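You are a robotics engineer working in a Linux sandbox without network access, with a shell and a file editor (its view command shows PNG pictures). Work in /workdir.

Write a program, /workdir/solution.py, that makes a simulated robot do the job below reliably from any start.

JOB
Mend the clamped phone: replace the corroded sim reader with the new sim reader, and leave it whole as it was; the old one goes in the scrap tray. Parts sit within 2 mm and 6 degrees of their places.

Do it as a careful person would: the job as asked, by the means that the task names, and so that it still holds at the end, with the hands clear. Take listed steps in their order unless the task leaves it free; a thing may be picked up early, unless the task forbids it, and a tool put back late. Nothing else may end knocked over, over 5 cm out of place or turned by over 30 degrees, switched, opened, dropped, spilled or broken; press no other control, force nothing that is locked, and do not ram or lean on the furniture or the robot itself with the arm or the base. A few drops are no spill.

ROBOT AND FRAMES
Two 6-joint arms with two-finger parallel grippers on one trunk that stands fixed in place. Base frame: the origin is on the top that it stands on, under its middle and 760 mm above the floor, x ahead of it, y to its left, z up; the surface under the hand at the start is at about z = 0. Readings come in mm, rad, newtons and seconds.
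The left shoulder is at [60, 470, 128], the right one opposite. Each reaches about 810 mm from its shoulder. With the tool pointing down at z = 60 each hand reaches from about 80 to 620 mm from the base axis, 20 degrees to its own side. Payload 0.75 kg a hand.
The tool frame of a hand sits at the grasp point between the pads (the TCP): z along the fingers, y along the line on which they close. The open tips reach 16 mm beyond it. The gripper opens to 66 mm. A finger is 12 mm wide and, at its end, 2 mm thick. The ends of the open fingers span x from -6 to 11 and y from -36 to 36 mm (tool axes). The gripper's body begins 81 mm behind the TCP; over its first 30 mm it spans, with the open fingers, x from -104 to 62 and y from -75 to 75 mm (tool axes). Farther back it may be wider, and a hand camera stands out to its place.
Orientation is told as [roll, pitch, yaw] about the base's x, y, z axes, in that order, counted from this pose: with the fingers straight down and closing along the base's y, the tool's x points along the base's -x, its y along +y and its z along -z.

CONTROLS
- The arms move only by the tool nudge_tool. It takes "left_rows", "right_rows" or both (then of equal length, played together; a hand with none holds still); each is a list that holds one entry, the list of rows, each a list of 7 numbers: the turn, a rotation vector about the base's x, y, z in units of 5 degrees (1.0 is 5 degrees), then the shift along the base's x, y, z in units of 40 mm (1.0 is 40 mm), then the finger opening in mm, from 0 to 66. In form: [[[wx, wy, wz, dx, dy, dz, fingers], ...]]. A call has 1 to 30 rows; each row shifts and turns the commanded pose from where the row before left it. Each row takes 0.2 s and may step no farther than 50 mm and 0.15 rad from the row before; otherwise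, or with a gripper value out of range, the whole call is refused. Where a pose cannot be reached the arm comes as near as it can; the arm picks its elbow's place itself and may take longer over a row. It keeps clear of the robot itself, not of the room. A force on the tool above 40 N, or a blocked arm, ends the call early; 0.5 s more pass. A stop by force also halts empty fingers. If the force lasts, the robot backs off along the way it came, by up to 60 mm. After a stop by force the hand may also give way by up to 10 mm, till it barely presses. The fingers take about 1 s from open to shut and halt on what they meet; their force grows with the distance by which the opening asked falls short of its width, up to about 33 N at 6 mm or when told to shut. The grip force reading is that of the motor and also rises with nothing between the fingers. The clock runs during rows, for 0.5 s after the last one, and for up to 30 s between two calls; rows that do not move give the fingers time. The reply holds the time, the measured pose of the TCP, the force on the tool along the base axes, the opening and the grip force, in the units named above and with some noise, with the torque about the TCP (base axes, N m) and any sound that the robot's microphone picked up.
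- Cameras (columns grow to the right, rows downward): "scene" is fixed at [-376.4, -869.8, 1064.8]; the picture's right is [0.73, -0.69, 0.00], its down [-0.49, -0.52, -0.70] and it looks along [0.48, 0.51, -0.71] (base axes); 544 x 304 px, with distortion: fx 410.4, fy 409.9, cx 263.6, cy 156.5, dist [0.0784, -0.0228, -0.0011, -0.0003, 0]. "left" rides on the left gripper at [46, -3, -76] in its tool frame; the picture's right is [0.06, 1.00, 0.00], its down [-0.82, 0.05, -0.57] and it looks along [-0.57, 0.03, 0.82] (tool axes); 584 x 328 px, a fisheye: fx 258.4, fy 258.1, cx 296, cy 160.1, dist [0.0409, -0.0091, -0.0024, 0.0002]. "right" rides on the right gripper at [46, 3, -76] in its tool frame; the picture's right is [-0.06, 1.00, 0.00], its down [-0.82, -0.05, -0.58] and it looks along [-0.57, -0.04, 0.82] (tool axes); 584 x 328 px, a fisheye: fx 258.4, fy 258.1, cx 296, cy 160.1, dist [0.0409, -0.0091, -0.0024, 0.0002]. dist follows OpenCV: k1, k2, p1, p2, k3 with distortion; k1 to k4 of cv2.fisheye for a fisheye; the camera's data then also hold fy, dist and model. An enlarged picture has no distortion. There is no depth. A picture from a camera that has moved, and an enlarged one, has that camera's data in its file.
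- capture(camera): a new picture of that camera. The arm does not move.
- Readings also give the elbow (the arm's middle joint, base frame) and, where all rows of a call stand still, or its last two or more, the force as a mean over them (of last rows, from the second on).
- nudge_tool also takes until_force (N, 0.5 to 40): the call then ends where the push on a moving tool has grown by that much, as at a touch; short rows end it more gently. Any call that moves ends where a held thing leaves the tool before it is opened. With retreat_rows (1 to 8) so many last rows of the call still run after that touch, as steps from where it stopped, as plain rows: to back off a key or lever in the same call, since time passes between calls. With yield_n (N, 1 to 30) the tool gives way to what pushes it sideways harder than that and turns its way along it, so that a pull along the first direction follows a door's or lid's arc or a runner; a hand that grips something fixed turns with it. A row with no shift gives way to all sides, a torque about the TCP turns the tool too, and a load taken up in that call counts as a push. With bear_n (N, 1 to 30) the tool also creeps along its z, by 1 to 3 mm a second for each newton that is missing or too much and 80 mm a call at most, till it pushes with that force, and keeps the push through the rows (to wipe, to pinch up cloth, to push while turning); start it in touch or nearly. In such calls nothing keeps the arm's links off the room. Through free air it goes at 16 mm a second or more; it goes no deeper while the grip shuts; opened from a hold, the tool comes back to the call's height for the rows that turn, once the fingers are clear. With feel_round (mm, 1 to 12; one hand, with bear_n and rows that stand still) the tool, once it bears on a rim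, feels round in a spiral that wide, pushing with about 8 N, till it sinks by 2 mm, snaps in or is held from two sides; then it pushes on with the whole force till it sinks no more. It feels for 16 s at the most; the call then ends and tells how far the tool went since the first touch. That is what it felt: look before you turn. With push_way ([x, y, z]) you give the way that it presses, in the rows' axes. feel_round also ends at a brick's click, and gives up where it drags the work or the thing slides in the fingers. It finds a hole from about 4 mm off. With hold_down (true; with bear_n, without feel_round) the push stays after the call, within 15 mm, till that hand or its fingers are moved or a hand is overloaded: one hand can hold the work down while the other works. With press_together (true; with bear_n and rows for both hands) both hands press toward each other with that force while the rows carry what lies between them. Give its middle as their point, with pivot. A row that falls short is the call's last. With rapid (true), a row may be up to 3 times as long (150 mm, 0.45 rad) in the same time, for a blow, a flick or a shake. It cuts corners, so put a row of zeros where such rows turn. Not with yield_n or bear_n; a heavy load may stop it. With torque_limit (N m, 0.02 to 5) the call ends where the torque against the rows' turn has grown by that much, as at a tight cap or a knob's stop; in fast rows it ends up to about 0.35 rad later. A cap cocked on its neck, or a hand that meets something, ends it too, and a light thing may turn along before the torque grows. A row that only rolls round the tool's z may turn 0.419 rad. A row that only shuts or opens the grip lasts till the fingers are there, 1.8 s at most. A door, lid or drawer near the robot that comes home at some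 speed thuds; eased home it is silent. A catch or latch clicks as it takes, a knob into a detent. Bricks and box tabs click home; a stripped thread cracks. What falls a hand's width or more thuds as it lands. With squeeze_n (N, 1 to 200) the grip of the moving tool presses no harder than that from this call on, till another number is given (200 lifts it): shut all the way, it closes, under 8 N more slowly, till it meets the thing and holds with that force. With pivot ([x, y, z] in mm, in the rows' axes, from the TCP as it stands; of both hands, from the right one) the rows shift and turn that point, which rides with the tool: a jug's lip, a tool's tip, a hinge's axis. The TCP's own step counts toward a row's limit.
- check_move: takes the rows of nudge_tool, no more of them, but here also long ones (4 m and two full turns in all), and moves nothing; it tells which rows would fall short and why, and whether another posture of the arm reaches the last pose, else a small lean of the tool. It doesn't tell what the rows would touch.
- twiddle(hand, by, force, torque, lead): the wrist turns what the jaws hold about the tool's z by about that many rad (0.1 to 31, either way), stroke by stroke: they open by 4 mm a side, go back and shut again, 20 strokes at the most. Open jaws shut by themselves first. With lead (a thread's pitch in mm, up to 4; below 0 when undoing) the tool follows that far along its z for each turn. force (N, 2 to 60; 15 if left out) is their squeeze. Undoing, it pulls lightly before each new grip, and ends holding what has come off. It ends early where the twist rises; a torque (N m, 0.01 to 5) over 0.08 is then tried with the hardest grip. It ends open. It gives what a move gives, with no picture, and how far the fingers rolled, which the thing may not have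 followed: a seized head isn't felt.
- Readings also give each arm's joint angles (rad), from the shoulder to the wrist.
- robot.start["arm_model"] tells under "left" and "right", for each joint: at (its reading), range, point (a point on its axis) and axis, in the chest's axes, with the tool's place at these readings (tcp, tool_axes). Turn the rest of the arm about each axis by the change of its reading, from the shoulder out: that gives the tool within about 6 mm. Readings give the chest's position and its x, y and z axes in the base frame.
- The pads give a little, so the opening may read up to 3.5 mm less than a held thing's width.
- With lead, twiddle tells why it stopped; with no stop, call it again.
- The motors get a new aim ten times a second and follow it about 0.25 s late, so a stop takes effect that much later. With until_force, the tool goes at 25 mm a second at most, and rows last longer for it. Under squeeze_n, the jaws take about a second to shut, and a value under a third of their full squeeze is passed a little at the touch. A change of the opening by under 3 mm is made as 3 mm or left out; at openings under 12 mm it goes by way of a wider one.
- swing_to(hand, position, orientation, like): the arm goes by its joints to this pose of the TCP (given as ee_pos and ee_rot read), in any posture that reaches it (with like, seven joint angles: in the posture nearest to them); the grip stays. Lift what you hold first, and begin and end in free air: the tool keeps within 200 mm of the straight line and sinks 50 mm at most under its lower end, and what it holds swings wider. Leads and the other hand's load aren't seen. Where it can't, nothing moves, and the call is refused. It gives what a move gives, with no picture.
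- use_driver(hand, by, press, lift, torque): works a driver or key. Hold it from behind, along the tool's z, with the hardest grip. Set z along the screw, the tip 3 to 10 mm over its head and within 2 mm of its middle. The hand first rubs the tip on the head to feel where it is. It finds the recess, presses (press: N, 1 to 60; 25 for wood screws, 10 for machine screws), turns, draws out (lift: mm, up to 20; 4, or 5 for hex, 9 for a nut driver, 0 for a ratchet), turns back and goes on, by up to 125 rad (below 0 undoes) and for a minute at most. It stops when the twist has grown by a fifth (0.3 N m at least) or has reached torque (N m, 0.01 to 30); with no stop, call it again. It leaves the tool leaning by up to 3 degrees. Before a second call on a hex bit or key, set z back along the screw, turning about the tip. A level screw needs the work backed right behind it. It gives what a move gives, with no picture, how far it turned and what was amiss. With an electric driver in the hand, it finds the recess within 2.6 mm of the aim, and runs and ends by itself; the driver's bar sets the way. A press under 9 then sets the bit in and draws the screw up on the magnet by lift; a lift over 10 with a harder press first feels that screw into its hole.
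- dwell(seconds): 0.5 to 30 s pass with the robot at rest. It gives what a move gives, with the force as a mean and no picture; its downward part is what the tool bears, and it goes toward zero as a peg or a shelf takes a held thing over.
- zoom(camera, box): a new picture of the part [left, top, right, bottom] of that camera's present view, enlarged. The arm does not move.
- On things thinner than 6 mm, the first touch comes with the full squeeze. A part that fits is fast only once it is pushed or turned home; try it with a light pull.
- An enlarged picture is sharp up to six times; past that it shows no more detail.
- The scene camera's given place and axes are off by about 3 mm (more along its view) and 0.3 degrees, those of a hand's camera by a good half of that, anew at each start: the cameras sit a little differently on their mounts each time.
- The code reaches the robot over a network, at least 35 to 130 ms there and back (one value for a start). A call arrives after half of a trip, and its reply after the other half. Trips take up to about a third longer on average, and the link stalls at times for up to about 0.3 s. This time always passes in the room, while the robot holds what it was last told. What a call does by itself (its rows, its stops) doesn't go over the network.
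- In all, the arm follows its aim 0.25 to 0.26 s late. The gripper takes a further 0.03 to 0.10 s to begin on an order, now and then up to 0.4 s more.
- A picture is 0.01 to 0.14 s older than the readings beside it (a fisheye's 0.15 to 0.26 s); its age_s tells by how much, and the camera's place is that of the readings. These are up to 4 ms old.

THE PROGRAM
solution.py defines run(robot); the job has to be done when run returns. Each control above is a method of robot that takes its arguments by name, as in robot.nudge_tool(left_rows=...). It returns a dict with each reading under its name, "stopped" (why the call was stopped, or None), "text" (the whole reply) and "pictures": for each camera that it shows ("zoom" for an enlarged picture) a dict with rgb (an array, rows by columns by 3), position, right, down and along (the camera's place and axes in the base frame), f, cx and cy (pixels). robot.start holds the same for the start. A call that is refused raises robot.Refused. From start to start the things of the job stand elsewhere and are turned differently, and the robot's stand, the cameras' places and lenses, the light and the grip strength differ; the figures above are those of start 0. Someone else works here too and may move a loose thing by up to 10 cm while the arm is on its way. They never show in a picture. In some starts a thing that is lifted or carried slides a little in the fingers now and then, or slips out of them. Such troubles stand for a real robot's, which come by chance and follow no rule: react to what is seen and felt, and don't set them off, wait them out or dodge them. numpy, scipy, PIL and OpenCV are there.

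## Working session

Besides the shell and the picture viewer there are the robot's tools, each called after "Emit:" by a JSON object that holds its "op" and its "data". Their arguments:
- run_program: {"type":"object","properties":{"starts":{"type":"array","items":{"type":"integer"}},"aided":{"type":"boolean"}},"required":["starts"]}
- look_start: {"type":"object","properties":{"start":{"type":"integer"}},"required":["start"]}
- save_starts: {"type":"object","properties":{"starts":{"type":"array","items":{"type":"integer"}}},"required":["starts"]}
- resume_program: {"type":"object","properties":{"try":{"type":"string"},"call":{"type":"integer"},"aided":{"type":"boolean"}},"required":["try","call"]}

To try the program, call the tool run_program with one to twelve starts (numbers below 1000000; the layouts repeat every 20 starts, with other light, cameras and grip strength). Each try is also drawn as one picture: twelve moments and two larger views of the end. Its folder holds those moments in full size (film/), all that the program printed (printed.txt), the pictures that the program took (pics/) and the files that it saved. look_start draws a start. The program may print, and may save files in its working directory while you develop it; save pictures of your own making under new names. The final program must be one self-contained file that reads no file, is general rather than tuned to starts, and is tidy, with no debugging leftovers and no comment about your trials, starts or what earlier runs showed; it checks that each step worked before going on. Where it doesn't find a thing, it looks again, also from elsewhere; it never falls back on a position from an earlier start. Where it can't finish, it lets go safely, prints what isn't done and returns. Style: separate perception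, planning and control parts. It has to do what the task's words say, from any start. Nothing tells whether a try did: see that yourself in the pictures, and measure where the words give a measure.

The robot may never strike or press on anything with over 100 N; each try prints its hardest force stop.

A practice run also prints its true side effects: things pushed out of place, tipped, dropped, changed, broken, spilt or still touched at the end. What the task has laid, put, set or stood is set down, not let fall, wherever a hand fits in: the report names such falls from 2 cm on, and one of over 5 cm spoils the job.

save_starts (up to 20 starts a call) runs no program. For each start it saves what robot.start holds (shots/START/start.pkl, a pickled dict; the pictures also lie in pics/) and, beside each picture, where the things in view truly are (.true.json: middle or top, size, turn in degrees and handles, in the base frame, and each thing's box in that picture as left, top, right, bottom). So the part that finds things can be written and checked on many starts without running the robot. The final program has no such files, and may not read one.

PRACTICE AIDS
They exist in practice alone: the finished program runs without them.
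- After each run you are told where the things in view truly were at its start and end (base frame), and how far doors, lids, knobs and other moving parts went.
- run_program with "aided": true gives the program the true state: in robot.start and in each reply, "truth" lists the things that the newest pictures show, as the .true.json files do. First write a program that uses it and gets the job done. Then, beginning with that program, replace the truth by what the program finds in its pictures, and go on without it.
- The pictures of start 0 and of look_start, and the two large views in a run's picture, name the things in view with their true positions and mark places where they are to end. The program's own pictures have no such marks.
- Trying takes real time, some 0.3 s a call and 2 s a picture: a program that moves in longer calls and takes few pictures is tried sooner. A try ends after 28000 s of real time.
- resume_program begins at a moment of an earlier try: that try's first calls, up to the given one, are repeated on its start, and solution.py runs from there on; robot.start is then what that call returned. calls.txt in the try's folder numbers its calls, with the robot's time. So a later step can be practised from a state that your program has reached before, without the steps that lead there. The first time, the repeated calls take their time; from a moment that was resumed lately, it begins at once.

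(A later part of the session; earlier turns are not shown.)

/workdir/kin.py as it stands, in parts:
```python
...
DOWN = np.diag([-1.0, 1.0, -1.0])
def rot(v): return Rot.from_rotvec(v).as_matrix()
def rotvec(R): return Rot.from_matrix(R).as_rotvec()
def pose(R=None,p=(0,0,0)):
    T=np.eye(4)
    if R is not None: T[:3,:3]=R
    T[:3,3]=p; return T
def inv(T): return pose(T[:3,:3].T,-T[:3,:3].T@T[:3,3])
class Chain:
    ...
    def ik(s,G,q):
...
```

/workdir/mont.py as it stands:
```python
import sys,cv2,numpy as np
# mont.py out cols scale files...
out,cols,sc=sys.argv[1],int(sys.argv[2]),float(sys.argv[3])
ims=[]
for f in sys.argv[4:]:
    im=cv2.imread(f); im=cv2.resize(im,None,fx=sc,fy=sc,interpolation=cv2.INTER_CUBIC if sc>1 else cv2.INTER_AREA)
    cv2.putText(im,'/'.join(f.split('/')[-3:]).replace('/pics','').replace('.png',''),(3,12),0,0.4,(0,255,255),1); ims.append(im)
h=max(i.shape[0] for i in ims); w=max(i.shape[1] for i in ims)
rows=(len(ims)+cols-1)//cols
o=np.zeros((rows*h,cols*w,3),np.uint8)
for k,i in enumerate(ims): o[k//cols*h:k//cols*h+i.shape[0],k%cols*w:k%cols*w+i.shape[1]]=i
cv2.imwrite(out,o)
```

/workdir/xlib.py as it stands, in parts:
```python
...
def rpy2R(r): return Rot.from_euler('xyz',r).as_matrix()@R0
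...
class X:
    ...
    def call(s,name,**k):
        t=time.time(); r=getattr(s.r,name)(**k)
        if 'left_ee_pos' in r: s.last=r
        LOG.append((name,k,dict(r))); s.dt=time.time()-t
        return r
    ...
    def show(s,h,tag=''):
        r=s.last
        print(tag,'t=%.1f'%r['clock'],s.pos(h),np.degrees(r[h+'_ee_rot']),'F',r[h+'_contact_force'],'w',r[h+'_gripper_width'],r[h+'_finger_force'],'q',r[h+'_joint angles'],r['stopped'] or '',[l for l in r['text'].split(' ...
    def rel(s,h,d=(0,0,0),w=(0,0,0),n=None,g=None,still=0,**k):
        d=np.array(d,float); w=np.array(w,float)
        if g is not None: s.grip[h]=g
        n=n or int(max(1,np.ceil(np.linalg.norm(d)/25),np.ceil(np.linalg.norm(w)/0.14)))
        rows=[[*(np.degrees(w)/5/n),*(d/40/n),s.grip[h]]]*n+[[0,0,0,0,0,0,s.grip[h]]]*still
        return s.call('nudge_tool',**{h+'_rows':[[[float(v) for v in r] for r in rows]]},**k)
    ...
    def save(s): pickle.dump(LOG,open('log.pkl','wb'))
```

```bash
cd /workdir; cat > an2.py <<'EOF'
from kin import *
import pickle,sys
np.set_printoptions(precision=1,suppress=True,linewidth=200)
st=pickle.load(open('shots/0/start.pkl','rb')); O=pickle.load(open('runs/004_start0/out.pkl','rb'))
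h='right'; ch=Chain(st,h)
print(O[0][1])
q0=O[0][1]
for j,qc,qr,T,F,M in O:
    q=ch.ik(T,qr)
    print(j,'%5.0f'%((qc-q0)[j]*1e3),' q-q0',' '.join('%4.0f'%v for v in (qr-q0)*1e3),' |',' '.join('%5.1f'%v for v in T[:3,3]))
EOF
python3 an2.py
```

```text
[ 1.1  0.6  1.1 -0.   1.5 -0.5]
0     0  q-q0   -4   -2    8    2   14   -6  | 291.8 -14.7 109.0
0     2  q-q0   -3   -2    5    2   14   -6  | 291.1 -13.7 109.3
0     4  q-q0   -3    2    1    2   16   -7  | 291.1 -12.7 109.5
0     6  q-q0   -1    2    1    2   16   -7  | 290.4 -12.4 109.3
0     8  q-q0    3    2   -0    2   16   -7  | 288.7 -11.4 109.4
0    10  q-q0    4    2   -0    2   16   -6  | 288.1 -11.1 109.4
0    12  q-q0    6    2   -0    2   16   -6  | 287.3 -10.5 109.7
0    14  q-q0    8    2   -0    2   16   -6  | 286.8 -10.1 109.7
0    12  q-q0    8    2   -2    2   17   -7  | 286.8 -10.1 109.7
0    10  q-q0    8    2   -2    2   17   -9  | 286.8 -10.1 109.7
0     8  q-q0    8    2   -2    3   17  -11  | 286.8 -10.1 109.7
0     6  q-q0    6    2   -2    3   17   -9  | 287.6 -10.4 109.7
0     4  q-q0    4    4   -2    3   17   -9  | 288.3 -10.9 109.8
0     2  q-q0    3    4   -2    3   17   -9  | 289.2 -11.3 109.7
0     0  q-q0    3    4   -2    3   17   -9  | 289.2 -11.2 109.8
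0    -2  q-q0   -1    4   -4    3   17   -9  | 290.9 -11.9 109.9
1     3  q-q0   -1    4   -2    3   16   -9  | 291.0 -11.7 109.8
1     6  q-q0   -1    4   -2    3   10   -9  | 291.5 -10.9 109.3
1     9  q-q0   -1    4   -2    2   10   -9  | 291.9 -11.2 109.1
1    12  q-q0   -1   12   -2    2   17   -9  | 291.0 -12.7 104.9
1    15  q-q0   -1   14   -2    2   17   -9  | 291.0 -12.6 103.9
1    18  q-q0   -1   14   -2    2   16   -9  | 291.2 -12.2 103.7
1    21  q-q0   -3   16   -2    3   16  -11  | 291.4 -12.4 103.0
1    24  q-q0   -3   18   -2    3   16  -11  | 291.5 -12.5 102.2
1    27  q-q0   -3   23   -2    2   16   -6  | 291.8 -12.7  99.6
1    30  q-q0   -3   26   -2    0   16   -6  | 292.1 -13.2  97.2
1    33  q-q0   -3   30   -2    3   17   -6  | 291.4 -13.1  96.1
1    36  q-q0   -3   30   -2    3   14   -6  | 291.9 -12.7  96.0
1    39  q-q0   -3   37   -2    3   17   -6  | 291.1 -14.0  92.0
1    42  q-q0   -3   40   -4    3   23   -6  | 290.8 -14.2  90.9
1    45  q-q0   -3   42   -4    3   21   -6  | 291.0 -13.9  90.2
1    48  q-q0   -3   44   -4    3   17   -6  | 291.2 -13.5  88.7
1    45  q-q0   -3   44   -4    3   16   -6  | 291.3 -13.4  88.6
1    42  q-q0   -3   44   -4    3   16   -6  | 291.2 -13.4  88.5
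1    39  q-q0   -3   44   -4    3   19   -6  | 291.1 -14.0  88.5
1    36  q-q0   -3   44   -4    3   17   -6  | 291.4 -13.5  88.6
1    33  q-q0   -3   44   -4    3   17   -6  | 291.4 -13.6  88.6
1    30  q-q0   -3   44   -4    3   17   -6  | 291.4 -13.6  88.7
1    27  q-q0   -3   44   -4    2   14   -6  | 291.8 -13.2  88.7
1    24  q-q0   -3   44   -4    2   16   -6  | 291.7 -13.5  88.9
1    21  q-q0   -3   44   -7    2   23   -6  | 291.5 -13.7  89.8
1    18  q-q0   -3   44   -7    3   14   -6  | 292.0 -12.0  90.2
1    15  q-q0   -3   44   -7    3   14   -6  | 292.0 -11.9  90.4
1    12  q-q0   -3   42   -7    3   23   -6  | 291.2 -13.1  90.7
1     9  q-q0   -3   42  -13    3   26   -6  | 291.8 -12.8  92.4
1     6  q-q0   -3   39  -13    3   19   -6  | 292.1 -11.7  94.4
1     3  q-q0   -3   35  -13    3   19   -6  | 292.6 -11.8  96.0
1     0  q-q0   -3   32  -13    3   21   -6  | 292.4 -11.5  97.7
2     3  q-q0   -3   32  -13    3   21   -6  | 292.4 -11.5  98.0
2     6  q-q0   -3   28   -4    3   16   -6  | 291.6 -12.6  97.5
2     9  q-q0   -3   28   -2    2   16   -6  | 291.6 -13.1  97.2
2    12  q-q0   -3   26    1    2   21   -6  | 291.0 -14.6  96.8
2    15  q-q0   -3   26    1    2   21   -6  | 290.9 -14.8  97.0
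2    18  q-q0   -3   25    3    2   21   -6  | 290.9 -14.8  96.9
2    21  q-q0   -3   25   14    2   14   -6  | 290.4 -15.6  93.8
2    24  q-q0   -3   25   14    2   19   -6  | 289.8 -16.8  94.2
2    27  q-q0   -3   25   15    2   19   -6  | 289.6 -17.2  93.8
2    30  q-q0   -3   23   22    2   14   -6  | 289.5 -17.9  92.0
2    33  q-q0   -3   23   22    2   16   -6  | 289.2 -18.4  92.1
2    36  q-q0   -3   23   26    2   16   -6  | 288.7 -19.0  91.6
2    33  q-q0   -3   23   26    2   17   -6  | 288.7 -19.2  91.7
2    30  q-q0   -3   23   21    2   24   -6  | 288.6 -19.4  93.1
2    27  q-q0   -3   23   17    3   16   -6  | 289.7 -16.6  94.2
2    24  q-q0   -3   23   15    3   21   -6  | 289.5 -17.3  94.5
2    21  q-q0   -3   21   15    2   19   -6  | 289.6 -17.2  94.7
2    18  q-q0   -3   21    7    2   26   -6  | 289.9 -16.7  97.3
2    15  q-q0   -3   21    3    3   16   -7  | 291.1 -13.8  98.4
2    12  q-q0   -4   21    3    3   21   -7  | 290.9 -14.9  98.7
2     9  q-q0   -4   21    3    3   21   -7  | 291.0 -14.9  98.9
2     6  q-q0   -4   21    1    3   21   -7  | 291.1 -14.8  99.1
2     3  q-q0   -4   21   -0    0   17   -7  | 292.0 -13.8  99.8
2     0  q-q0   -4   21   -2    3   19   -7  | 291.3 -13.3 100.2
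3     3  q-q0   -4   21   -2    3   19   -7  | 291.4 -13.2 100.5
3     6  q-q0   -4   21   -4    7   19   -7  | 290.9 -12.8 101.0
3     9  q-q0   -4   19   -4    7   19   -7  | 290.9 -12.8 101.2
3    12  q-q0   -4   19   -4   12   14   -7  | 290.5 -11.5 101.3
3    15  q-q0   -4   19   -4   12   14   -7  | 290.5 -11.5 101.3
3    18  q-q0   -4   19   -7   19   23   -7  | 288.9 -11.1 102.7
3    21  q-q0   -4   19   -7   19   23   -7  | 288.9 -11.1 102.9
3    24  q-q0   -4   19   -7   23   17   -7  | 288.6 -10.2 103.1
3    21  q-q0   -4   19   -7   23   16   -7  | 288.7 -10.0 103.1
3    18  q-q0   -4   18   -7   23   16   -7  | 288.7 -10.0 103.1
3    15  q-q0   -4   18   -7   17   21   -7  | 289.1 -11.3 103.4
3    12  q-q0   -4   18   -7   17   17   -7  | 289.4 -11.1 103.5
3     9  q-q0   -4   18   -7   17   17   -7  | 289.4 -11.1 103.5
3     6  q-q0   -4   18   -7    9   17   -7  | 291.2 -11.7 103.4
3     3  q-q0   -4   18   -7    9   17   -7  | 291.3 -11.7 103.5
3     0  q-q0   -4   18   -6    9   16   -7  | 291.4 -11.5 103.5
4     4  q-q0   -4   18   -7    2   23   -7  | 292.2 -13.3 103.6
4     8  q-q0   -4   18   -7    2   23   -7  | 292.2 -13.3 103.7
4    12  q-q0   -4   16   -7    2   23   -7  | 292.1 -13.3 103.8
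4    16  q-q0   -4   16   -7    2   35   -7  | 291.1 -15.2 104.3
4    20  q-q0   -4   16   -7    2   35   -7  | 291.1 -15.2 104.3
4    24  q-q0   -4   16   -7    2   35   -7  | 291.1 -15.2 104.4
4    28  q-q0   -4   16   -7    2   42   -7  | 290.2 -16.5 104.4
4    32  q-q0   -4   16   -7    2   42   -7  | 290.2 -16.5 104.5
4    36  q-q0   -4   16   -7    2   47   -7  | 289.9 -17.5 104.4
4    40  q-q0   -4   16   -7    2   52   -7  | 289.3 -18.2 104.7
4    36  q-q0   -4   16   -4    2   50   -7  | 288.9 -18.6 103.9
4    32  q-q0   -4   16   -4    2   50   -7  | 288.9 -18.6 103.9
4    28  q-q0   -4   16   -4    2   45   -7  | 289.6 -17.7 104.0
4    24  q-q0   -4   16   -7    2   45   -7  | 289.9 -17.4 104.7
4    20  q-q0   -3   16   -7    0   42   -7  | 290.3 -16.9 104.7
4    16  q-q0   -3   16   -7    0   42   -7  | 290.3 -16.4 104.9
4    12  q-q0   -3   16   -7    3   38   -7  | 290.2 -15.4 105.0
4     8  q-q0   -3   16   -7    3   36   -7  | 290.6 -15.0 105.1
4     4  q-q0   -3   16  -14    2   33   -7  | 291.8 -13.1 106.9
4     0  q-q0   -3   16  -14    0   23   -7  | 292.9 -11.7 106.8
5     3  q-q0   -3   16  -14    0   23   -7  | 292.9 -11.6 106.7
5     6  q-q0   -3   16  -13    0   19   -4  | 293.1 -11.2 106.4
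5     9  q-q0   -3   14  -13    0   19   -4  | 293.1 -11.3 106.4
5    12  q-q0   -3   14   -9    0   16   -2  | 293.1 -11.6 105.6
5    15  q-q0   -3   14   -9    0   16    5  | 293.1 -11.6 105.6
5    18  q-q0   -3   14   -9    0   16    5  | 293.0 -11.7 105.6
5    21  q-q0   -3   14   -6    0   14   12  | 292.7 -11.7 104.8
5    24  q-q0   -3   14   -6    0   12   12  | 292.7 -11.6 104.8
5    21  q-q0   -3   14   -6    0   12   12  | 292.7 -11.6 104.8
5    18  q-q0   -3   14   -6    0   12   12  | 292.7 -11.7 104.8
5    15  q-q0   -3   14   -6    0   12   12  | 292.7 -11.7 104.8
5    12  q-q0   -3   14   -6    0   21    5  | 292.1 -13.0 104.9
5     9  q-q0   -3   14   -6    0   23    5  | 292.0 -13.2 105.1
5     6  q-q0   -3   14   -7    0   23    5  | 292.0 -13.1 105.2
5     3  q-q0   -3   14   -7    2   23    0  | 292.0 -13.1 105.3
5     0  q-q0   -3   14   -7    2   23    0  | 292.0 -13.0 105.4
```

```bash
cd /workdir
cat > cam.py <<'EOF'
import numpy as np, cv2
class View:
    def __init__(s,p):
        s.rgb=p['rgb']; s.fx=p['f']; s.fy=p.get('fy',p['f']); s.c=np.array([p['cx'],p['cy']])
        s.k=np.array(p['dist']) if p.get('model')=='fisheye' else None
        s.read=pose(Rot.from_matrix(np.array([p['right'],p['down'],p['along']]).T).as_matrix(),p['position'])
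    def project(s,P):
        P=np.asarray(P,float)
        if s.k is None: xy=P[...,:2]/np.maximum(P[...,2:],1e-3)
        else:
            r=np.maximum(np.hypot(P[...,0],P[...,1]),1e-9); t=np.arctan2(r,P[...,2]); t2=t*t; k=s.k
            xy=P[...,:2]*(t*(1+t2*(k[0]+t2*(k[1]+t2*(k[2]+t2*k[3]))))/r)[...,None]
        return xy*[s.fx,s.fy]+s.c
    def rays(s,uv):
        xy=(np.asarray(uv,float)-s.c)/[s.fx,s.fy]
        if s.k is None: d=np.concatenate([xy,np.ones_like(xy[...,:1])],-1); return d/np.linalg.norm(d,axis=-1,keepdims=True)
        r=np.maximum(np.linalg.norm(xy,axis=-1),1e-9); t=r.copy(); k=s.k
        for _ in range(8):
            t2=t*t; t=r/(1+t2*(k[0]+t2*(k[1]+t2*(k[2]+t2*k[3]))))
        return np.concatenate([xy*(np.sin(t)/r)[...,None],np.cos(t)[...,None]],-1)
def apply(T,P): return np.asarray(P,float)@T[:3,:3].T+T[:3,3]
EOF
cat kin.py cam.py xlib.py > solution.py; cat >> solution.py <<'EOF'
def run(robot):
    x=X(robot)
    C={h:pose(DOWN,robot.start[h+'_ee_pos']) for h in('left','right')}
    def cmd(h,G,n=None,**k):
        r=x.rel(h,G[:3,3]-C[h][:3,3],rotvec(G[:3,:3]@C[h][:3,:3].T),n=n,still=2,**k); C[h]=G.copy(); return r
    ph=np.array([293,10,20.])
    corners=ph+np.array([[a,b,c] for a in(-37,37) for b in(-78,78) for c in (-17,18)])
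    def look(h):
        r=x.call('capture',camera=h); v=View(r['pictures'][h])
        uv=v.project(apply(inv(v.read),corners)); box=[*(uv.min(0)-5),*(uv.max(0)+5)]
        try: r=x.call('zoom',camera=h,box=[float(b) for b in box]); print(np.round(box),r['text'])
        except robot.Refused as e: print('refused',box,e)
    cmd('left',pose(DOWN,(280,260,220)))
    for p,rpy in [((293,-30,200),(0,0,90)),((293,-60,130),(0,0,90)),((293,-55,85),(0,0,90)),((293,-50,110),(-20,0,90)),((250,-40,120),(0,0,45)),((250,10,130),(0,0,0)),((225,10,90),(0,0,0)),((340,-40,130),(0,0,135))]:
        cmd('right',pose(rpy2R(np.radians(rpy)),p)); x.show('right'); look('right')
    cmd('right',pose(rpy2R(np.radians((0,0,90))),(280,-260,200)))
    for p,rpy in [((293,50,200),(0,0,-90)),((293,80,130),(0,0,-90)),((293,75,85),(0,0,-90)),((293,70,110),(20,0,-90)),((250,60,120),(0,0,-45)),((250,10,130),(0,0,0)),((225,10,90),(0,0,0)),((340,60,130),(0,0,-135))]:
        cmd('left',pose(rpy2R(np.radians(rpy)),p)); x.show('left'); look('left')
    x.save()
EOF
```

```text
(no output)
```

Emit:
{"op": "run_program", "data": {"starts": [0], "aided": true}}

```text
start 0: the program ran to its end; ended at 45 s after 50 calls; force stops 0; side effects: none; picture: runs/005_start0/film.png
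truly, at the start (base frame, mm): clamped keypad phone middle [293.0, 10.0, 19.0], turned -90.0 degrees; new sim reader middle [295.0, 170.0, 18.0], turned -90.0 degrees; battery cover middle [293.0, 10.0, 32.0], turned -90.0 degrees; scrap tray top [278.0, -187.0, 17.0], turned -97.0 degrees; scrap tray middle [278.0, -187.0, 21.0], turned -97.0 degrees; opening card middle [380.0, -34.0, 4.0], turned -20.0 degrees; glue remover middle [454.0, -174.0, 28.0], turned 9.0 degrees; toothbrush middle [446.0, -91.0, 12.0], turned -4.0 degrees; precision screwdriver middle [440.0, -108.0, 12.0], turned -3.0 degrees; right mouse button middle [380.0, -263.0, 37.0], slid to -0.0 (shut 0.0, open 1.0); scroll wheel middle [379.0, -276.0, 41.0], turned to 0.0 degrees (shut 0.0, open 360.0); computer mouse middle [355.0, -277.0, 32.0], turned 4.0 degrees; left mouse button middle [382.0, -289.0, 37.0], slid to -0.0 (shut 0.0, open 1.0); slim screwdriver middle [486.0, -129.0, 4.0], turned 0.0 degrees; spare part pad middle [295.0, 170.0, 10.0], turned -90.0 degrees; tweezer leg middle [413.0, 24.0, 7.0], turned to -0.0 degrees (shut 0.0, open 5.0)
truly, at the end (base frame, mm): clamped keypad phone middle [293.0, 10.0, 19.0], turned -90.0 degrees; new sim reader middle [295.0, 170.0, 18.0], turned -90.0 degrees; battery cover middle [293.0, 10.0, 32.0], turned -90.0 degrees; scrap tray top [278.0, -187.0, 17.0], turned -97.0 degrees; magnet pin middle [422.0, 97.0, 16.0], turned -86.0 degrees; silicone work mat middle [400.0, 100.0, 4.0], turned -90.0 degrees; tweezer leg middle [413.0, 24.0, 7.0], turned to -0.0 degrees (shut 0.0, open 5.0); tweezers middle [409.0, 18.0, 7.0], turned -159.0 degrees; magnet pin middle [459.0, 71.0, 16.0], turned -86.0 degrees; spare part pad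 middle [295.0, 170.0, 10.0], turned -90.0 degrees; opening card middle [380.0, -34.0, 4.0], turned -20.0 degrees; phone mainboard middle [461.0, 98.0, 16.0], turned -86.0 degrees; magnet pin middle [461.0, 125.0, 16.0], turned -86.0 degrees; magnet pin middle [488.0, 73.0, 16.0], turned -86.0 degrees; computer mouse middle [355.0, -277.0, 32.0], turned 4.0 degrees; board holder plate middle [486.0, 93.0, 9.0], turned -105.0 degrees
truly, parts that move: right mouse button slides from 0 (shut) to 1 (open) mm: -0 at the start, -0 to -0 on the way, -0 at the end; scroll wheel turns from 0 (shut) to 360 (open) degrees: 0 at the start, 0 to 0 on the way, 0 at the end; left mouse button slides from 0 (shut) to 1 (open) mm: -0 at the start, -0 to -0 on the way, -0 at the end; tweezer leg turns from 0 (shut) to 5 (open) degrees: -0 at the start, -0 to -0 on the way, -0 at the end; remover speed button slides from 0 (shut) to 1 (open) mm: -0 at the start, -0 to -0 on the way, -0 at the end
-4.189]"]
[176. 113. 444. 236.] 1.93 times; it has an f, cx and cy of its own
 t=21.6 [338.5 -42.  129.3] [  1.32   0.11 135.22] F [-5.1, -7.6, -1.7] w 65.9 0.0 q [0.993, 0.585, 0.0, 1.04, 0.002, 1.538, -1.368]  ["right joints allow a turn about the tool's z of: [4.363, -1.571]"]
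[199.  39. 403. 233.] 2.55 times; it has an f, cx and cy of its own
 t=28.2 [291.8  53.4 200.2] [ -0.57   0.63 -89.61] F [-7.4, 11.7, -6.6] w 65.9 0.0 q [1.061, 0.436, 0.0, 1.051, 0.005, 1.67, -0.503]  ["left joints allow a turn about the tool's z of: [2.443, -3.491]"]
[254.   7. 349. 170.] 3.19 times; it has an f, cx and cy of its own
 t=30.1 [291.8  79.7 122.3] [ -1.32   1.49 -90.3 ] F [5.9, -10.5, 0.5] w 65.9 0.0 q [1.031, 0.384, 0.0, 1.395, 0.005, 1.4, -0.545]  ["left joints allow a turn about the tool's z of: [2.443, -3.491]"]
[237.  49. 364. 241.] 2.83 times; it has an f, cx and cy of its own
 t=31.7 [293.9  77.2  89.5] [ -0.52   0.17 -90.13] F [2.1, -0.1, 4.7] w 65.9 0.1 q [1.031, 0.407, 0.0, 1.473, 0.005, 1.271, -0.545]  ["left joints allow a turn about the tool's z of: [2.443, -3.491]"]
[218.  51. 372. 264.] 2.53 times; it has an f, cx and cy of its own
 t=33.4 [292.1  70.6 102. ] [ 18.62   1.6  -90.3 ] F [4.5, -12.1, -0.5] w 65.9 0.0 q [1.176, 0.337, 0.0, 1.574, -0.34, 1.148, -0.278]  ["left joints allow a turn about the tool's z of: [2.793, -3.316]"]
[184.  42. 329. 261.] 2.37 times; it has an f, cx and cy of its own
 t=36.0 [247.7  64.4 118.6] [  0.29   1.09 -45.78] F [-3.4, 8.1, -2.6] w 65.9 0.1 q [1.136, 0.353, 0.0, 1.457, 0.002, 1.353, 0.337]  ["left joints allow a turn about the tool's z of: [3.316, -2.618]"]
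[182.  49. 399. 243.] 2.40 times; it has an f, cx and cy of its own
 t=38.3 [249.9  12.7 128.7] [ 0.69  0.23 -0.17] F [-4.7, 13.0, -3.4] w 65.9 0.1 q [1.178, 0.515, 0.0, 1.161, 0.0, 1.48, 1.173]  ["left joints allow a turn about the tool's z of: [4.189, -1.745]"]
[172.  62. 405. 178.] 2.24 times; it has an f, cx and cy of its own
 t=39.8 [223.5  14.2  82.5] [ 1.6   0.52 -0.29] F [4.8, -13.4, 0.0] w 65.9 0.1 q [1.227, 0.518, 0.0, 1.312, -0.002, 1.34, 1.222]  ["left joints allow a turn about the tool's z of: [4.189, -1.745]"]
[147. 117. 417. 240.] 1.91 times; it has an f, cx and cy of its own
 t=44.4 [338.9  62.8 130.1] [  -1.09   -0.11 -134.87] F [-8.1, 10.9, -2.9] w 65.9 0.1 q [0.969, 0.511, 0.0, 1.162, 0.005, 1.487, -1.388]  ["left joints allow a turn about the tool's z of: [1.571, -4.363]"]
[190.  40. 392. 233.] 2.56 times; it has an f, cx and cy of its own
```

```bash
cd /workdir; grep -v '^ t=' runs/005_start0/printed.txt | cut -c1-150; python3 mont.py pics/a.png 4 0.75 $(ls runs/005_start0/pics/*zoom.png | head -8)
```

```text
[247.   7. 341. 169.] 3.19 times; it has an f, cx and cy of its own
[233.  53. 357. 241.] 2.92 times; it has an f, cx and cy of its own
[225.  55. 377. 264.] 2.57 times; it has an f, cx and cy of its own
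[266.  43. 410. 261.] 2.38 times; it has an f, cx and cy of its own
[194.  47. 411. 240.] 2.39 times; it has an f, cx and cy of its own
[190.  62. 421. 177.] 2.27 times; it has an f, cx and cy of its own
[176. 113. 444. 236.] 1.93 times; it has an f, cx and cy of its own
[199.  39. 403. 233.] 2.55 times; it has an f, cx and cy of its own
[254.   7. 349. 170.] 3.19 times; it has an f, cx and cy of its own
[237.  49. 364. 241.] 2.83 times; it has an f, cx and cy of its own
[218.  51. 372. 264.] 2.53 times; it has an f, cx and cy of its own
[184.  42. 329. 261.] 2.37 times; it has an f, cx and cy of its own
[182.  49. 399. 243.] 2.40 times; it has an f, cx and cy of its own
[172.  62. 405. 178.] 2.24 times; it has an f, cx and cy of its own
[147. 117. 417. 240.] 1.91 times; it has an f, cx and cy of its own
[190.  40. 392. 233.] 2.56 times; it has an f, cx and cy of its own
```

View /workdir/pics/a.png

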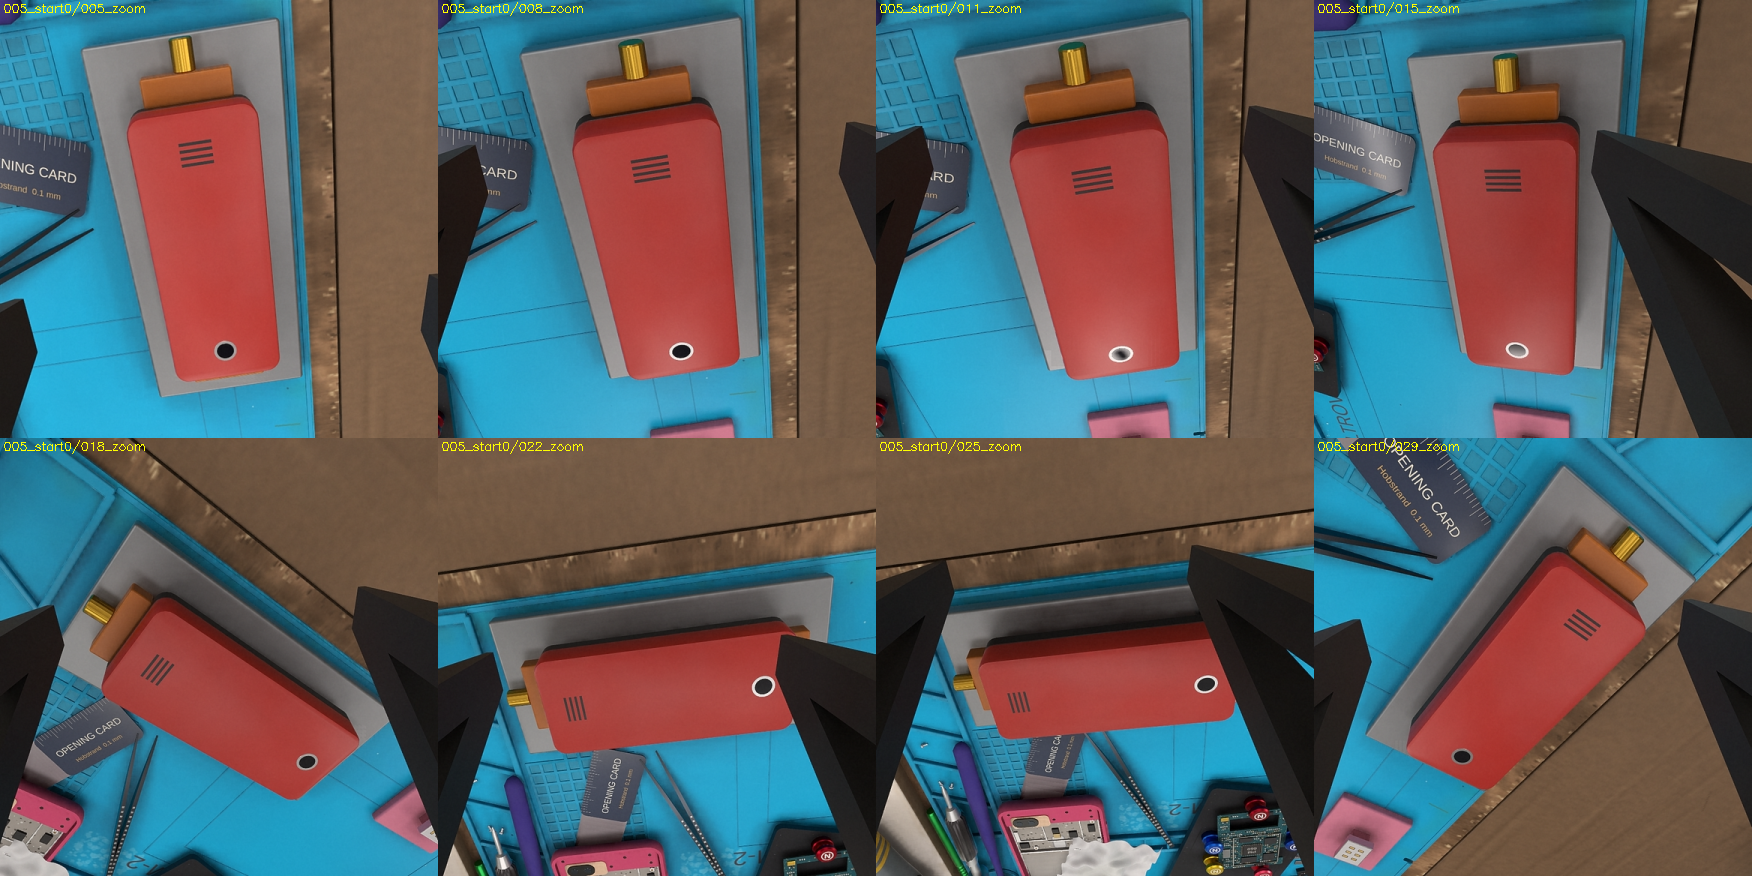

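```bash
cd /workdir; cat > fit.py <<'EOF'
from kin import *
import cam as _c; _c.pose=pose; _c.Rot=Rot
from cam import *
import json,pickle,glob
from scipy.ndimage import gaussian_filter1d
np.set_printoptions(precision=2,suppress=True,linewidth=200)
def load(f):
    p=json.load(open(f.replace('.png','.json'))); p['rgb']=cv2.imread(f)[:,:,::-1].copy(); v=View(p); v.name=f; return v
def Rz(a): return rot([0,0,a])
def outline(hx,hy,r,z,cx=0,cy=0,n=(20,10,3),trim=1.0):
    """points, outward normals"""
    P=[];N=[]
    t=max(r,trim)
    for s in(-1,1):
        for u in np.linspace(-1,1,n[0]): P.append((u*(hx-t),s*hy));N.append((0,s))
        for u in np.linspace(-1,1,n[1]): P.append((s*hx,u*(hy-t)));N.append((s,0))
    if r>0:
        for sx in(-1,1):
            for sy in(-1,1):
                for a in (np.arange(n[2])+.5)/n[2]*np.pi/2:
                    c,s=np.cos(a),np.sin(a); P.append((sx*(hx-r+r*c),sy*(hy-r+r*s)));N.append((sx*c,sy*s))
    P=np.array(P)+[cx,cy];N=np.array(N,float)
    return np.c_[P,np.full(len(P),z)],np.c_[N,np.zeros(len(N))]
def circle(cx,cy,r,z,n=16):
    a=np.arange(n)*2*np.pi/n; N=np.c_[np.cos(a),np.sin(a),0*a]; return N*r+[cx,cy,z],N
def hidden(P,eye,boxes):
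    out=np.zeros(len(P),bool)
    for lo,hi in boxes:
        d=eye-P; d=np.where(np.abs(d)<1e-9,1e-9,d)
        a=(np.array(lo)-P)/d;b=(np.array(hi)-P)/d
        t0=np.minimum(a,b).max(1);t1=np.maximum(a,b).min(1)
        out|=(t1>t0)&(t1>0)&(t0<1)&((t1-np.maximum(t0,0))*np.linalg.norm(d,axis=1)>0.3)
    return out
def normals2d(v,T,P,N):
    uv=v.project(apply(T,P)); tan=np.cross([0,0,1.],N)
    t=v.project(apply(T,P+tan*0.1))-uv; o=v.project(apply(T,P+N*0.1))-uv
    n=np.c_[t[:,1],-t[:,0]]; n/=np.linalg.norm(n,axis=1)[:,None]+1e-12
    n*=np.sign((n*o).sum(1))[:,None]
    return uv,n
def search(v,uv,n,W,reach,sig=1.0):
    """strongest fall of channel W along n; returns offset, strength"""
    s=np.arange(-reach-3,reach+3.01,0.5)
    t=np.c_[-n[:,1],n[:,0]]
    img=v.rgb.astype(np.float32); prof=0
    for o in(-1.5,0,1.5):
        xy=(uv+o*t)[:,None,:]+s[None,:,None]*n[:,None,:]
        prof=prof+cv2.remap(img,xy[...,0].astype(np.float32),xy[...,1].astype(np.float32),cv2.INTER_LINEAR,borderMode=cv2.BORDER_REPLICATE)/3
    c=(prof*W[:,None,:]).sum(-1)
    g=-gaussian_filter1d(c,sig*2,axis=1,order=1)*2
    g[:,:6]=np.minimum(g[:,:6],0); g[:,-6:]=np.minimum(g[:,-6:],0)
    k=np.clip((g*(1-0.5*(s/(reach+3))**2)).argmax(1),1,len(s)-2); i=np.arange(len(k))
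    a,b,c_=g[i,k-1],g[i,k],g[i,k+1]
    off=s[k]+0.25*np.clip((a-c_)/np.minimum(a-2*b+c_,-1e-6),-2,2)
    H,Wd=v.rgb.shape[:2]
    inside=(uv[:,0]>3)&(uv[:,0]<Wd-4)&(uv[:,1]>3)&(uv[:,1]<H-4)
    m=len(s)
    cin=prof[i,np.clip(k-6,0,m-1)];cout=prof[i,np.clip(k+6,0,m-1)]
    return off,b*inside*(a>0)*(c_>0),cin,cout
def twist(d): return pose(rot(d[3:]),d[:3])
def fit(v,T,model,reaches=(30,20,12,6,4,3),prior=None,minstr=3):
    T0=T.copy()
    for reach in reaches:
        eye=inv(T)[:3,3]
        P,N,W,vis=model(eye)
        idx=np.where(vis)[0]
        P,N,W=P[idx],N[idx],W[idx]
        uv,n=normals2d(v,T,P,N)
        off,st,cin,cout=search(v,uv,n,W,reach)
        ok=(st>minstr)&(cin.max(1)>45)&(cout.max(1)>getattr(model,'dark',0))
        tgt=uv+off[:,None]*n
        for it in range(6):
            u=v.project(apply(T,P)); r=((tgt-u)*n).sum(1)
            J=np.array([((v.project(apply(T@twist(e),P))-u)*n).sum(1)/np.abs(e).sum() for e in np.diag([.01]*3+[1e-4]*3)]).T
            sc=max(reach/6,0.5)*(2 if it<2 else 1)
            w=ok/(1+(r/sc)**2)**2/sc**2
            H=J.T@(J*w[:,None]); g=J.T@(w*r)
            if prior is not None:
                D=inv(T)@T0; e=np.r_[D[:3,3],rotvec(D[:3,:3])]; H=H+np.diag(1/prior**2); g=g+e/prior**2
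            T=T@twist(np.linalg.solve(H+1e-9*np.eye(6),g))
    r=((tgt-v.project(apply(T,P)))*n).sum(1)
    good=ok&(np.abs(r)<1.5)
    return T,dict(idx=idx,tgt=tgt,n=n,ok=ok,r=r,good=good,cov=np.linalg.inv(H),P=P,eye=eye)
def draw(v,T,info,sc=1.5):
    im=cv2.resize(v.rgb[:,:,::-1],None,fx=sc,fy=sc,interpolation=cv2.INTER_CUBIC)
    for u,g,o in zip(v.project(apply(T,info['P'])),info['good'],info['ok']):
        cv2.circle(im,tuple(int(a*16) for a in (u+.5)*sc-.5),24,(0,255,0) if g else (0,255,255) if o else (255,0,255),-1,cv2.LINE_AA,4)
    return im
def tile(ims,cols,out):
    ims=list(ims)+[np.zeros_like(ims[0])]*(-len(ims)%cols)
    cv2.imwrite(out,np.vstack([np.hstack(ims[i:i+cols]) for i in range(0,len(ims),cols)]))
def prism(eye,hx,hy,r,z0,z1,cx=0,cy=0,n=(20,10,3),trim=1.0):
    P,N=outline(hx,hy,r,z1,cx,cy,n,trim)
    front=((eye-P)*N).sum(1)>0
    P[front,2]=z0
    return P,N,front
def on_plane(v,C,uv,z):
    d=v.rays(uv)@C[:3,:3].T; return C[:3,3]+d*((z-C[2,3])/d[...,2])[...,None]
EOF
cat > m1.py <<'EOF'
from fit import *
# phone frame: x along length (= base -y, towards the speaker), y = base +x, z up, z=0 table
D=dict(px=78,py=37,pz0=3.,pz1=9.,cx=56.,cy=24.,cr=6.,cz0=25.,cz1=38.,lx=-43.,ly=0.,lr=4.5,sx=38.,sw=6.,sp=2.6,st=.5)
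def closed(eye,D=D):
    out=[]
    cover=((-D['cx'],-D['cy'],12),(D['cx'],D['cy'],D['cz1']))
    P,N,f=prism(eye,D['px'],D['py'],0,D['pz0'],D['pz1'],n=(40,20,0),trim=2); out.append((P,N,[1,0,-1],~hidden(P,eye,[cover,((-68,-19,0),(78,19,24))])))
    P,N,f=prism(eye,D['cx'],D['cy'],D['cr'],D['cz0'],D['cz1'],n=(36,14,3)); out.append((P,N,[1,-1,0],np.ones(len(P),bool)))
    P,N=circle(D['lx'],D['ly'],D['lr'],D['cz1']); out.append((P,N,[0,.7,.7],np.ones(len(P),bool)))
    return np.vstack([o[0] for o in out]),np.vstack([o[1] for o in out]),np.vstack([np.tile(o[2],(len(o[0]),1)) for o in out]).astype(float),np.concatenate([o[3] for o in out])
def coarse(v):
    c=v.rgb.astype(float); m=((c[...,0]-c[...,1])>0.5*c[...,0])&((c[...,0]-c[...,2])>0.5*c[...,0])&(c[...,1]<c[...,2]+0.15*c[...,0])&(c[...,0]>70)
    n,lab,st,_=cv2.connectedComponentsWithStats(m.astype(np.uint8)); k=1+st[1:,4].argmax()
    ys,xs=np.nonzero(lab==k); W=on_plane(v,v.read,np.c_[xs,ys],35)
    (cx,cy),(w,h),a=cv2.minAreaRect(W[:,:2].astype(np.float32)); a=np.radians(a+(90 if h>w else 0))
    if np.sin(a)>0: a+=np.pi
    return inv(v.read)@pose(Rz(a),(cx,cy,0))
if __name__=='__main__':
    from scipy.optimize import least_squares
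    vs=[load(f) for f in sorted(glob.glob('runs/005_start0/pics/*zoom.png'))]
    Ts=[coarse(v) for v in vs]; pr=np.array([20,20,20,.1,.1,.1])
    keys=['pz1','cx','cy','cr','cz0','cz1','lx','ly','lr','py']
    for rnd in range(4):
        res=[fit(v,T,closed,prior=pr,reaches=(30,20,12,8,6,4) if rnd==0 else (8,5,3)) for v,T in zip(vs,Ts)]
        Ts=[r[0] for r in res]
        def f(x):
            d=dict(D); d.update(zip(keys,x[:len(keys)])); o=[]
            for i,(v,(T,I)) in enumerate(zip(vs,res)):
                P=closed(I['eye'],d)[0][I['idx']]
                o.append((((I['tgt']-v.project(apply(T@twist(x[len(keys)+6*i:][:6]*[1,1,1,.01,.01,.01]),P)))*I['n']).sum(1))[I['ok']])
            return np.concatenate(o)
        s=least_squares(f,np.r_[[D[k] for k in keys],np.zeros(6*len(vs))],loss='cauchy',f_scale=0.5,max_nfev=15)
        D.update(zip(keys,s.x)); Ts=[T@twist(s.x[len(keys)+6*i:][:6]*[1,1,1,.01,.01,.01]) for i,T in enumerate(Ts)]
        print({k:round(float(D[k]),2) for k in keys},np.median(np.abs(s.fun)))
    res=[fit(v,T,closed,reaches=(3,3)) for v,T in zip(vs,Ts)]
    PH=pose(Rz(-np.pi/2),(293,10,0))
    for v,(T,I) in zip(vs,res):
        C=PH@inv(T); print(v.name[-12:],I['good'].sum(),len(I['good']),'dpos',C[:3,3]-v.read[:3,3],'drot',np.degrees(rotvec(C[:3,:3]@v.read[:3,:3].T)),'rms %.2f'%I['r'][I['good']].std())
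    pickle.dump([(v.name,PH@inv(T),v.read) for v,(T,I) in zip(vs,res)],open('poses005.pkl','wb'))
    tile([draw(vs[i],*res[i],1.0) for i in (0,2,4,5,9,13)],3,'pics/a.png')
EOF
time python3 m1.py
```

```text
{'pz1': 11.0, 'cx': 56.13, 'cy': 23.85, 'cr': 5.9, 'cz0': 22.49, 'cz1': 35.82, 'lx': -42.55, 'ly': 0.13, 'lr': 4.86, 'py': 37.02} 0.11530905176443379
{'pz1': 11.42, 'cx': 55.91, 'cy': 23.79, 'cr': 5.72, 'cz0': 21.92, 'cz1': 35.7, 'lx': -42.38, 'ly': 0.08, 'lr': 5.02, 'py': 36.88} 0.13946893078464612
{'pz1': 11.48, 'cx': 55.9, 'cy': 23.79, 'cr': 5.73, 'cz0': 21.92, 'cz1': 35.72, 'lx': -42.37, 'ly': 0.08, 'lr': 5.04, 'py': 36.88} 0.13699079669489578
{'pz1': 11.47, 'cx': 55.9, 'cy': 23.79, 'cr': 5.73, 'cz0': 21.92, 'cz1': 35.72, 'lx': -42.37, 'ly': 0.08, 'lr': 5.04, 'py': 36.88} 0.13710043052735363
005_zoom.png 228 248 dpos [-1.08 -8.11  0.29] drot [ 1.7   3.15 -3.91] rms 0.27
008_zoom.png 231 233 dpos [-2.06 -7.58  0.16] drot [ 1.71  3.12 -4.99] rms 0.23
011_zoom.png 230 232 dpos [-2.42 -7.19  0.41] drot [ 1.65  3.03 -5.34] rms 0.30
015_zoom.png 219 233 dpos [-2.95 -8.84 -2.64] drot [ 2.33  3.07 -5.27] rms 0.31
018_zoom.png 196 204 dpos [-3.31 -2.62  3.32] drot [ 1.01  3.02 -4.95] rms 0.28
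022_zoom.png 170 236 dpos [14.21  0.3  14.42] drot [ 0.82  7.74 -4.68] rms 0.31
025_zoom.png 151 201 dpos [-1.74 -0.78  3.51] drot [ 1.01  2.44 -5.05] rms 0.21
029_zoom.png 189 237 dpos [ -7.27 -10.31   5.89] drot [ 1.86  0.03 -4.61] rms 0.51
034_zoom.png 227 238 dpos [ 4.33  5.82 -0.29] drot [ 2.43  0.56 -0.51] rms 0.45
037_zoom.png 215 233 dpos [ 4.19  6.35 -0.64] drot [ 2.12  0.6  -0.85] rms 0.32
040_zoom.png 217 232 dpos [ 3.68  5.96 -0.75] drot [ 2.11  0.49 -0.96] rms 0.35
044_zoom.png 166 232 dpos [ 5.95  6.92 -0.44] drot [ 2.29  0.03 -0.19] rms 0.24
047_zoom.png 196 236 dpos [13.86  5.53  5.54] drot [ 2.28  3.77 -0.93] rms 0.34
050_zoom.png 179 236 dpos [17.34  3.56  7.18] drot [ 2.36  4.72 -0.79] rms 0.36
054_zoom.png 160 200 dpos [ 1.79  4.96 -2.77] drot [ 2.15 -0.59 -1.04] rms 0.22
058_zoom.png 192 236 dpos [-7.5   5.92  6.96] drot [ 2.37 -3.4  -0.62] rms 0.40
real	0m37.162s
user	0m41.424s
sys	0m0.250s
```

View /workdir/pics/a.png

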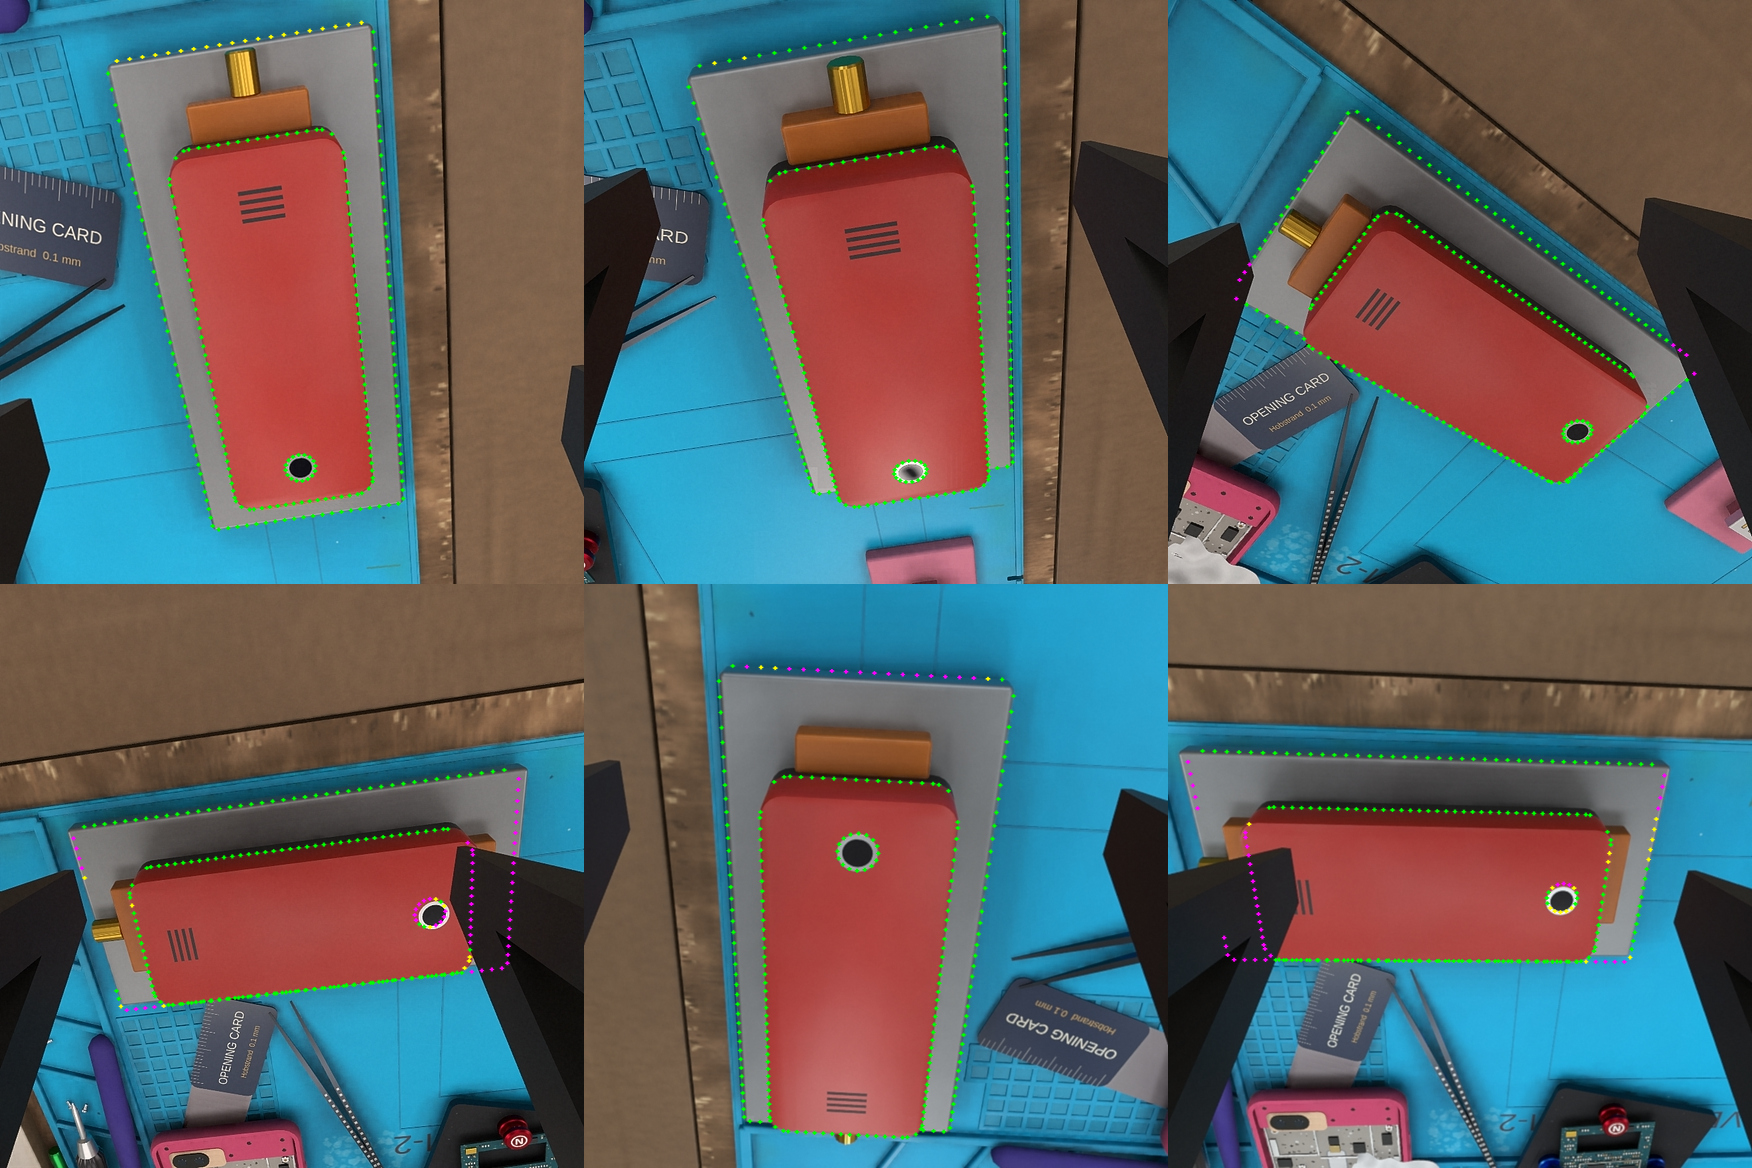

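```bash
cd /workdir; python3 -c "
import cv2,numpy as np
def c(f,x,y,w,h,s): return cv2.resize(cv2.imread(f)[y:y+h,x:x+w],None,fx=s,fy=s,interpolation=cv2.INTER_CUBIC)
a=c('runs/005_start0/pics/011_zoom.png',90,10,350,220,2.4); b=c('runs/005_start0/pics/050_zoom.png',234,140,350,220,2.4)
cv2.imwrite('pics/a.png',np.hstack([a,b]))"
```

```text
(no output)
```

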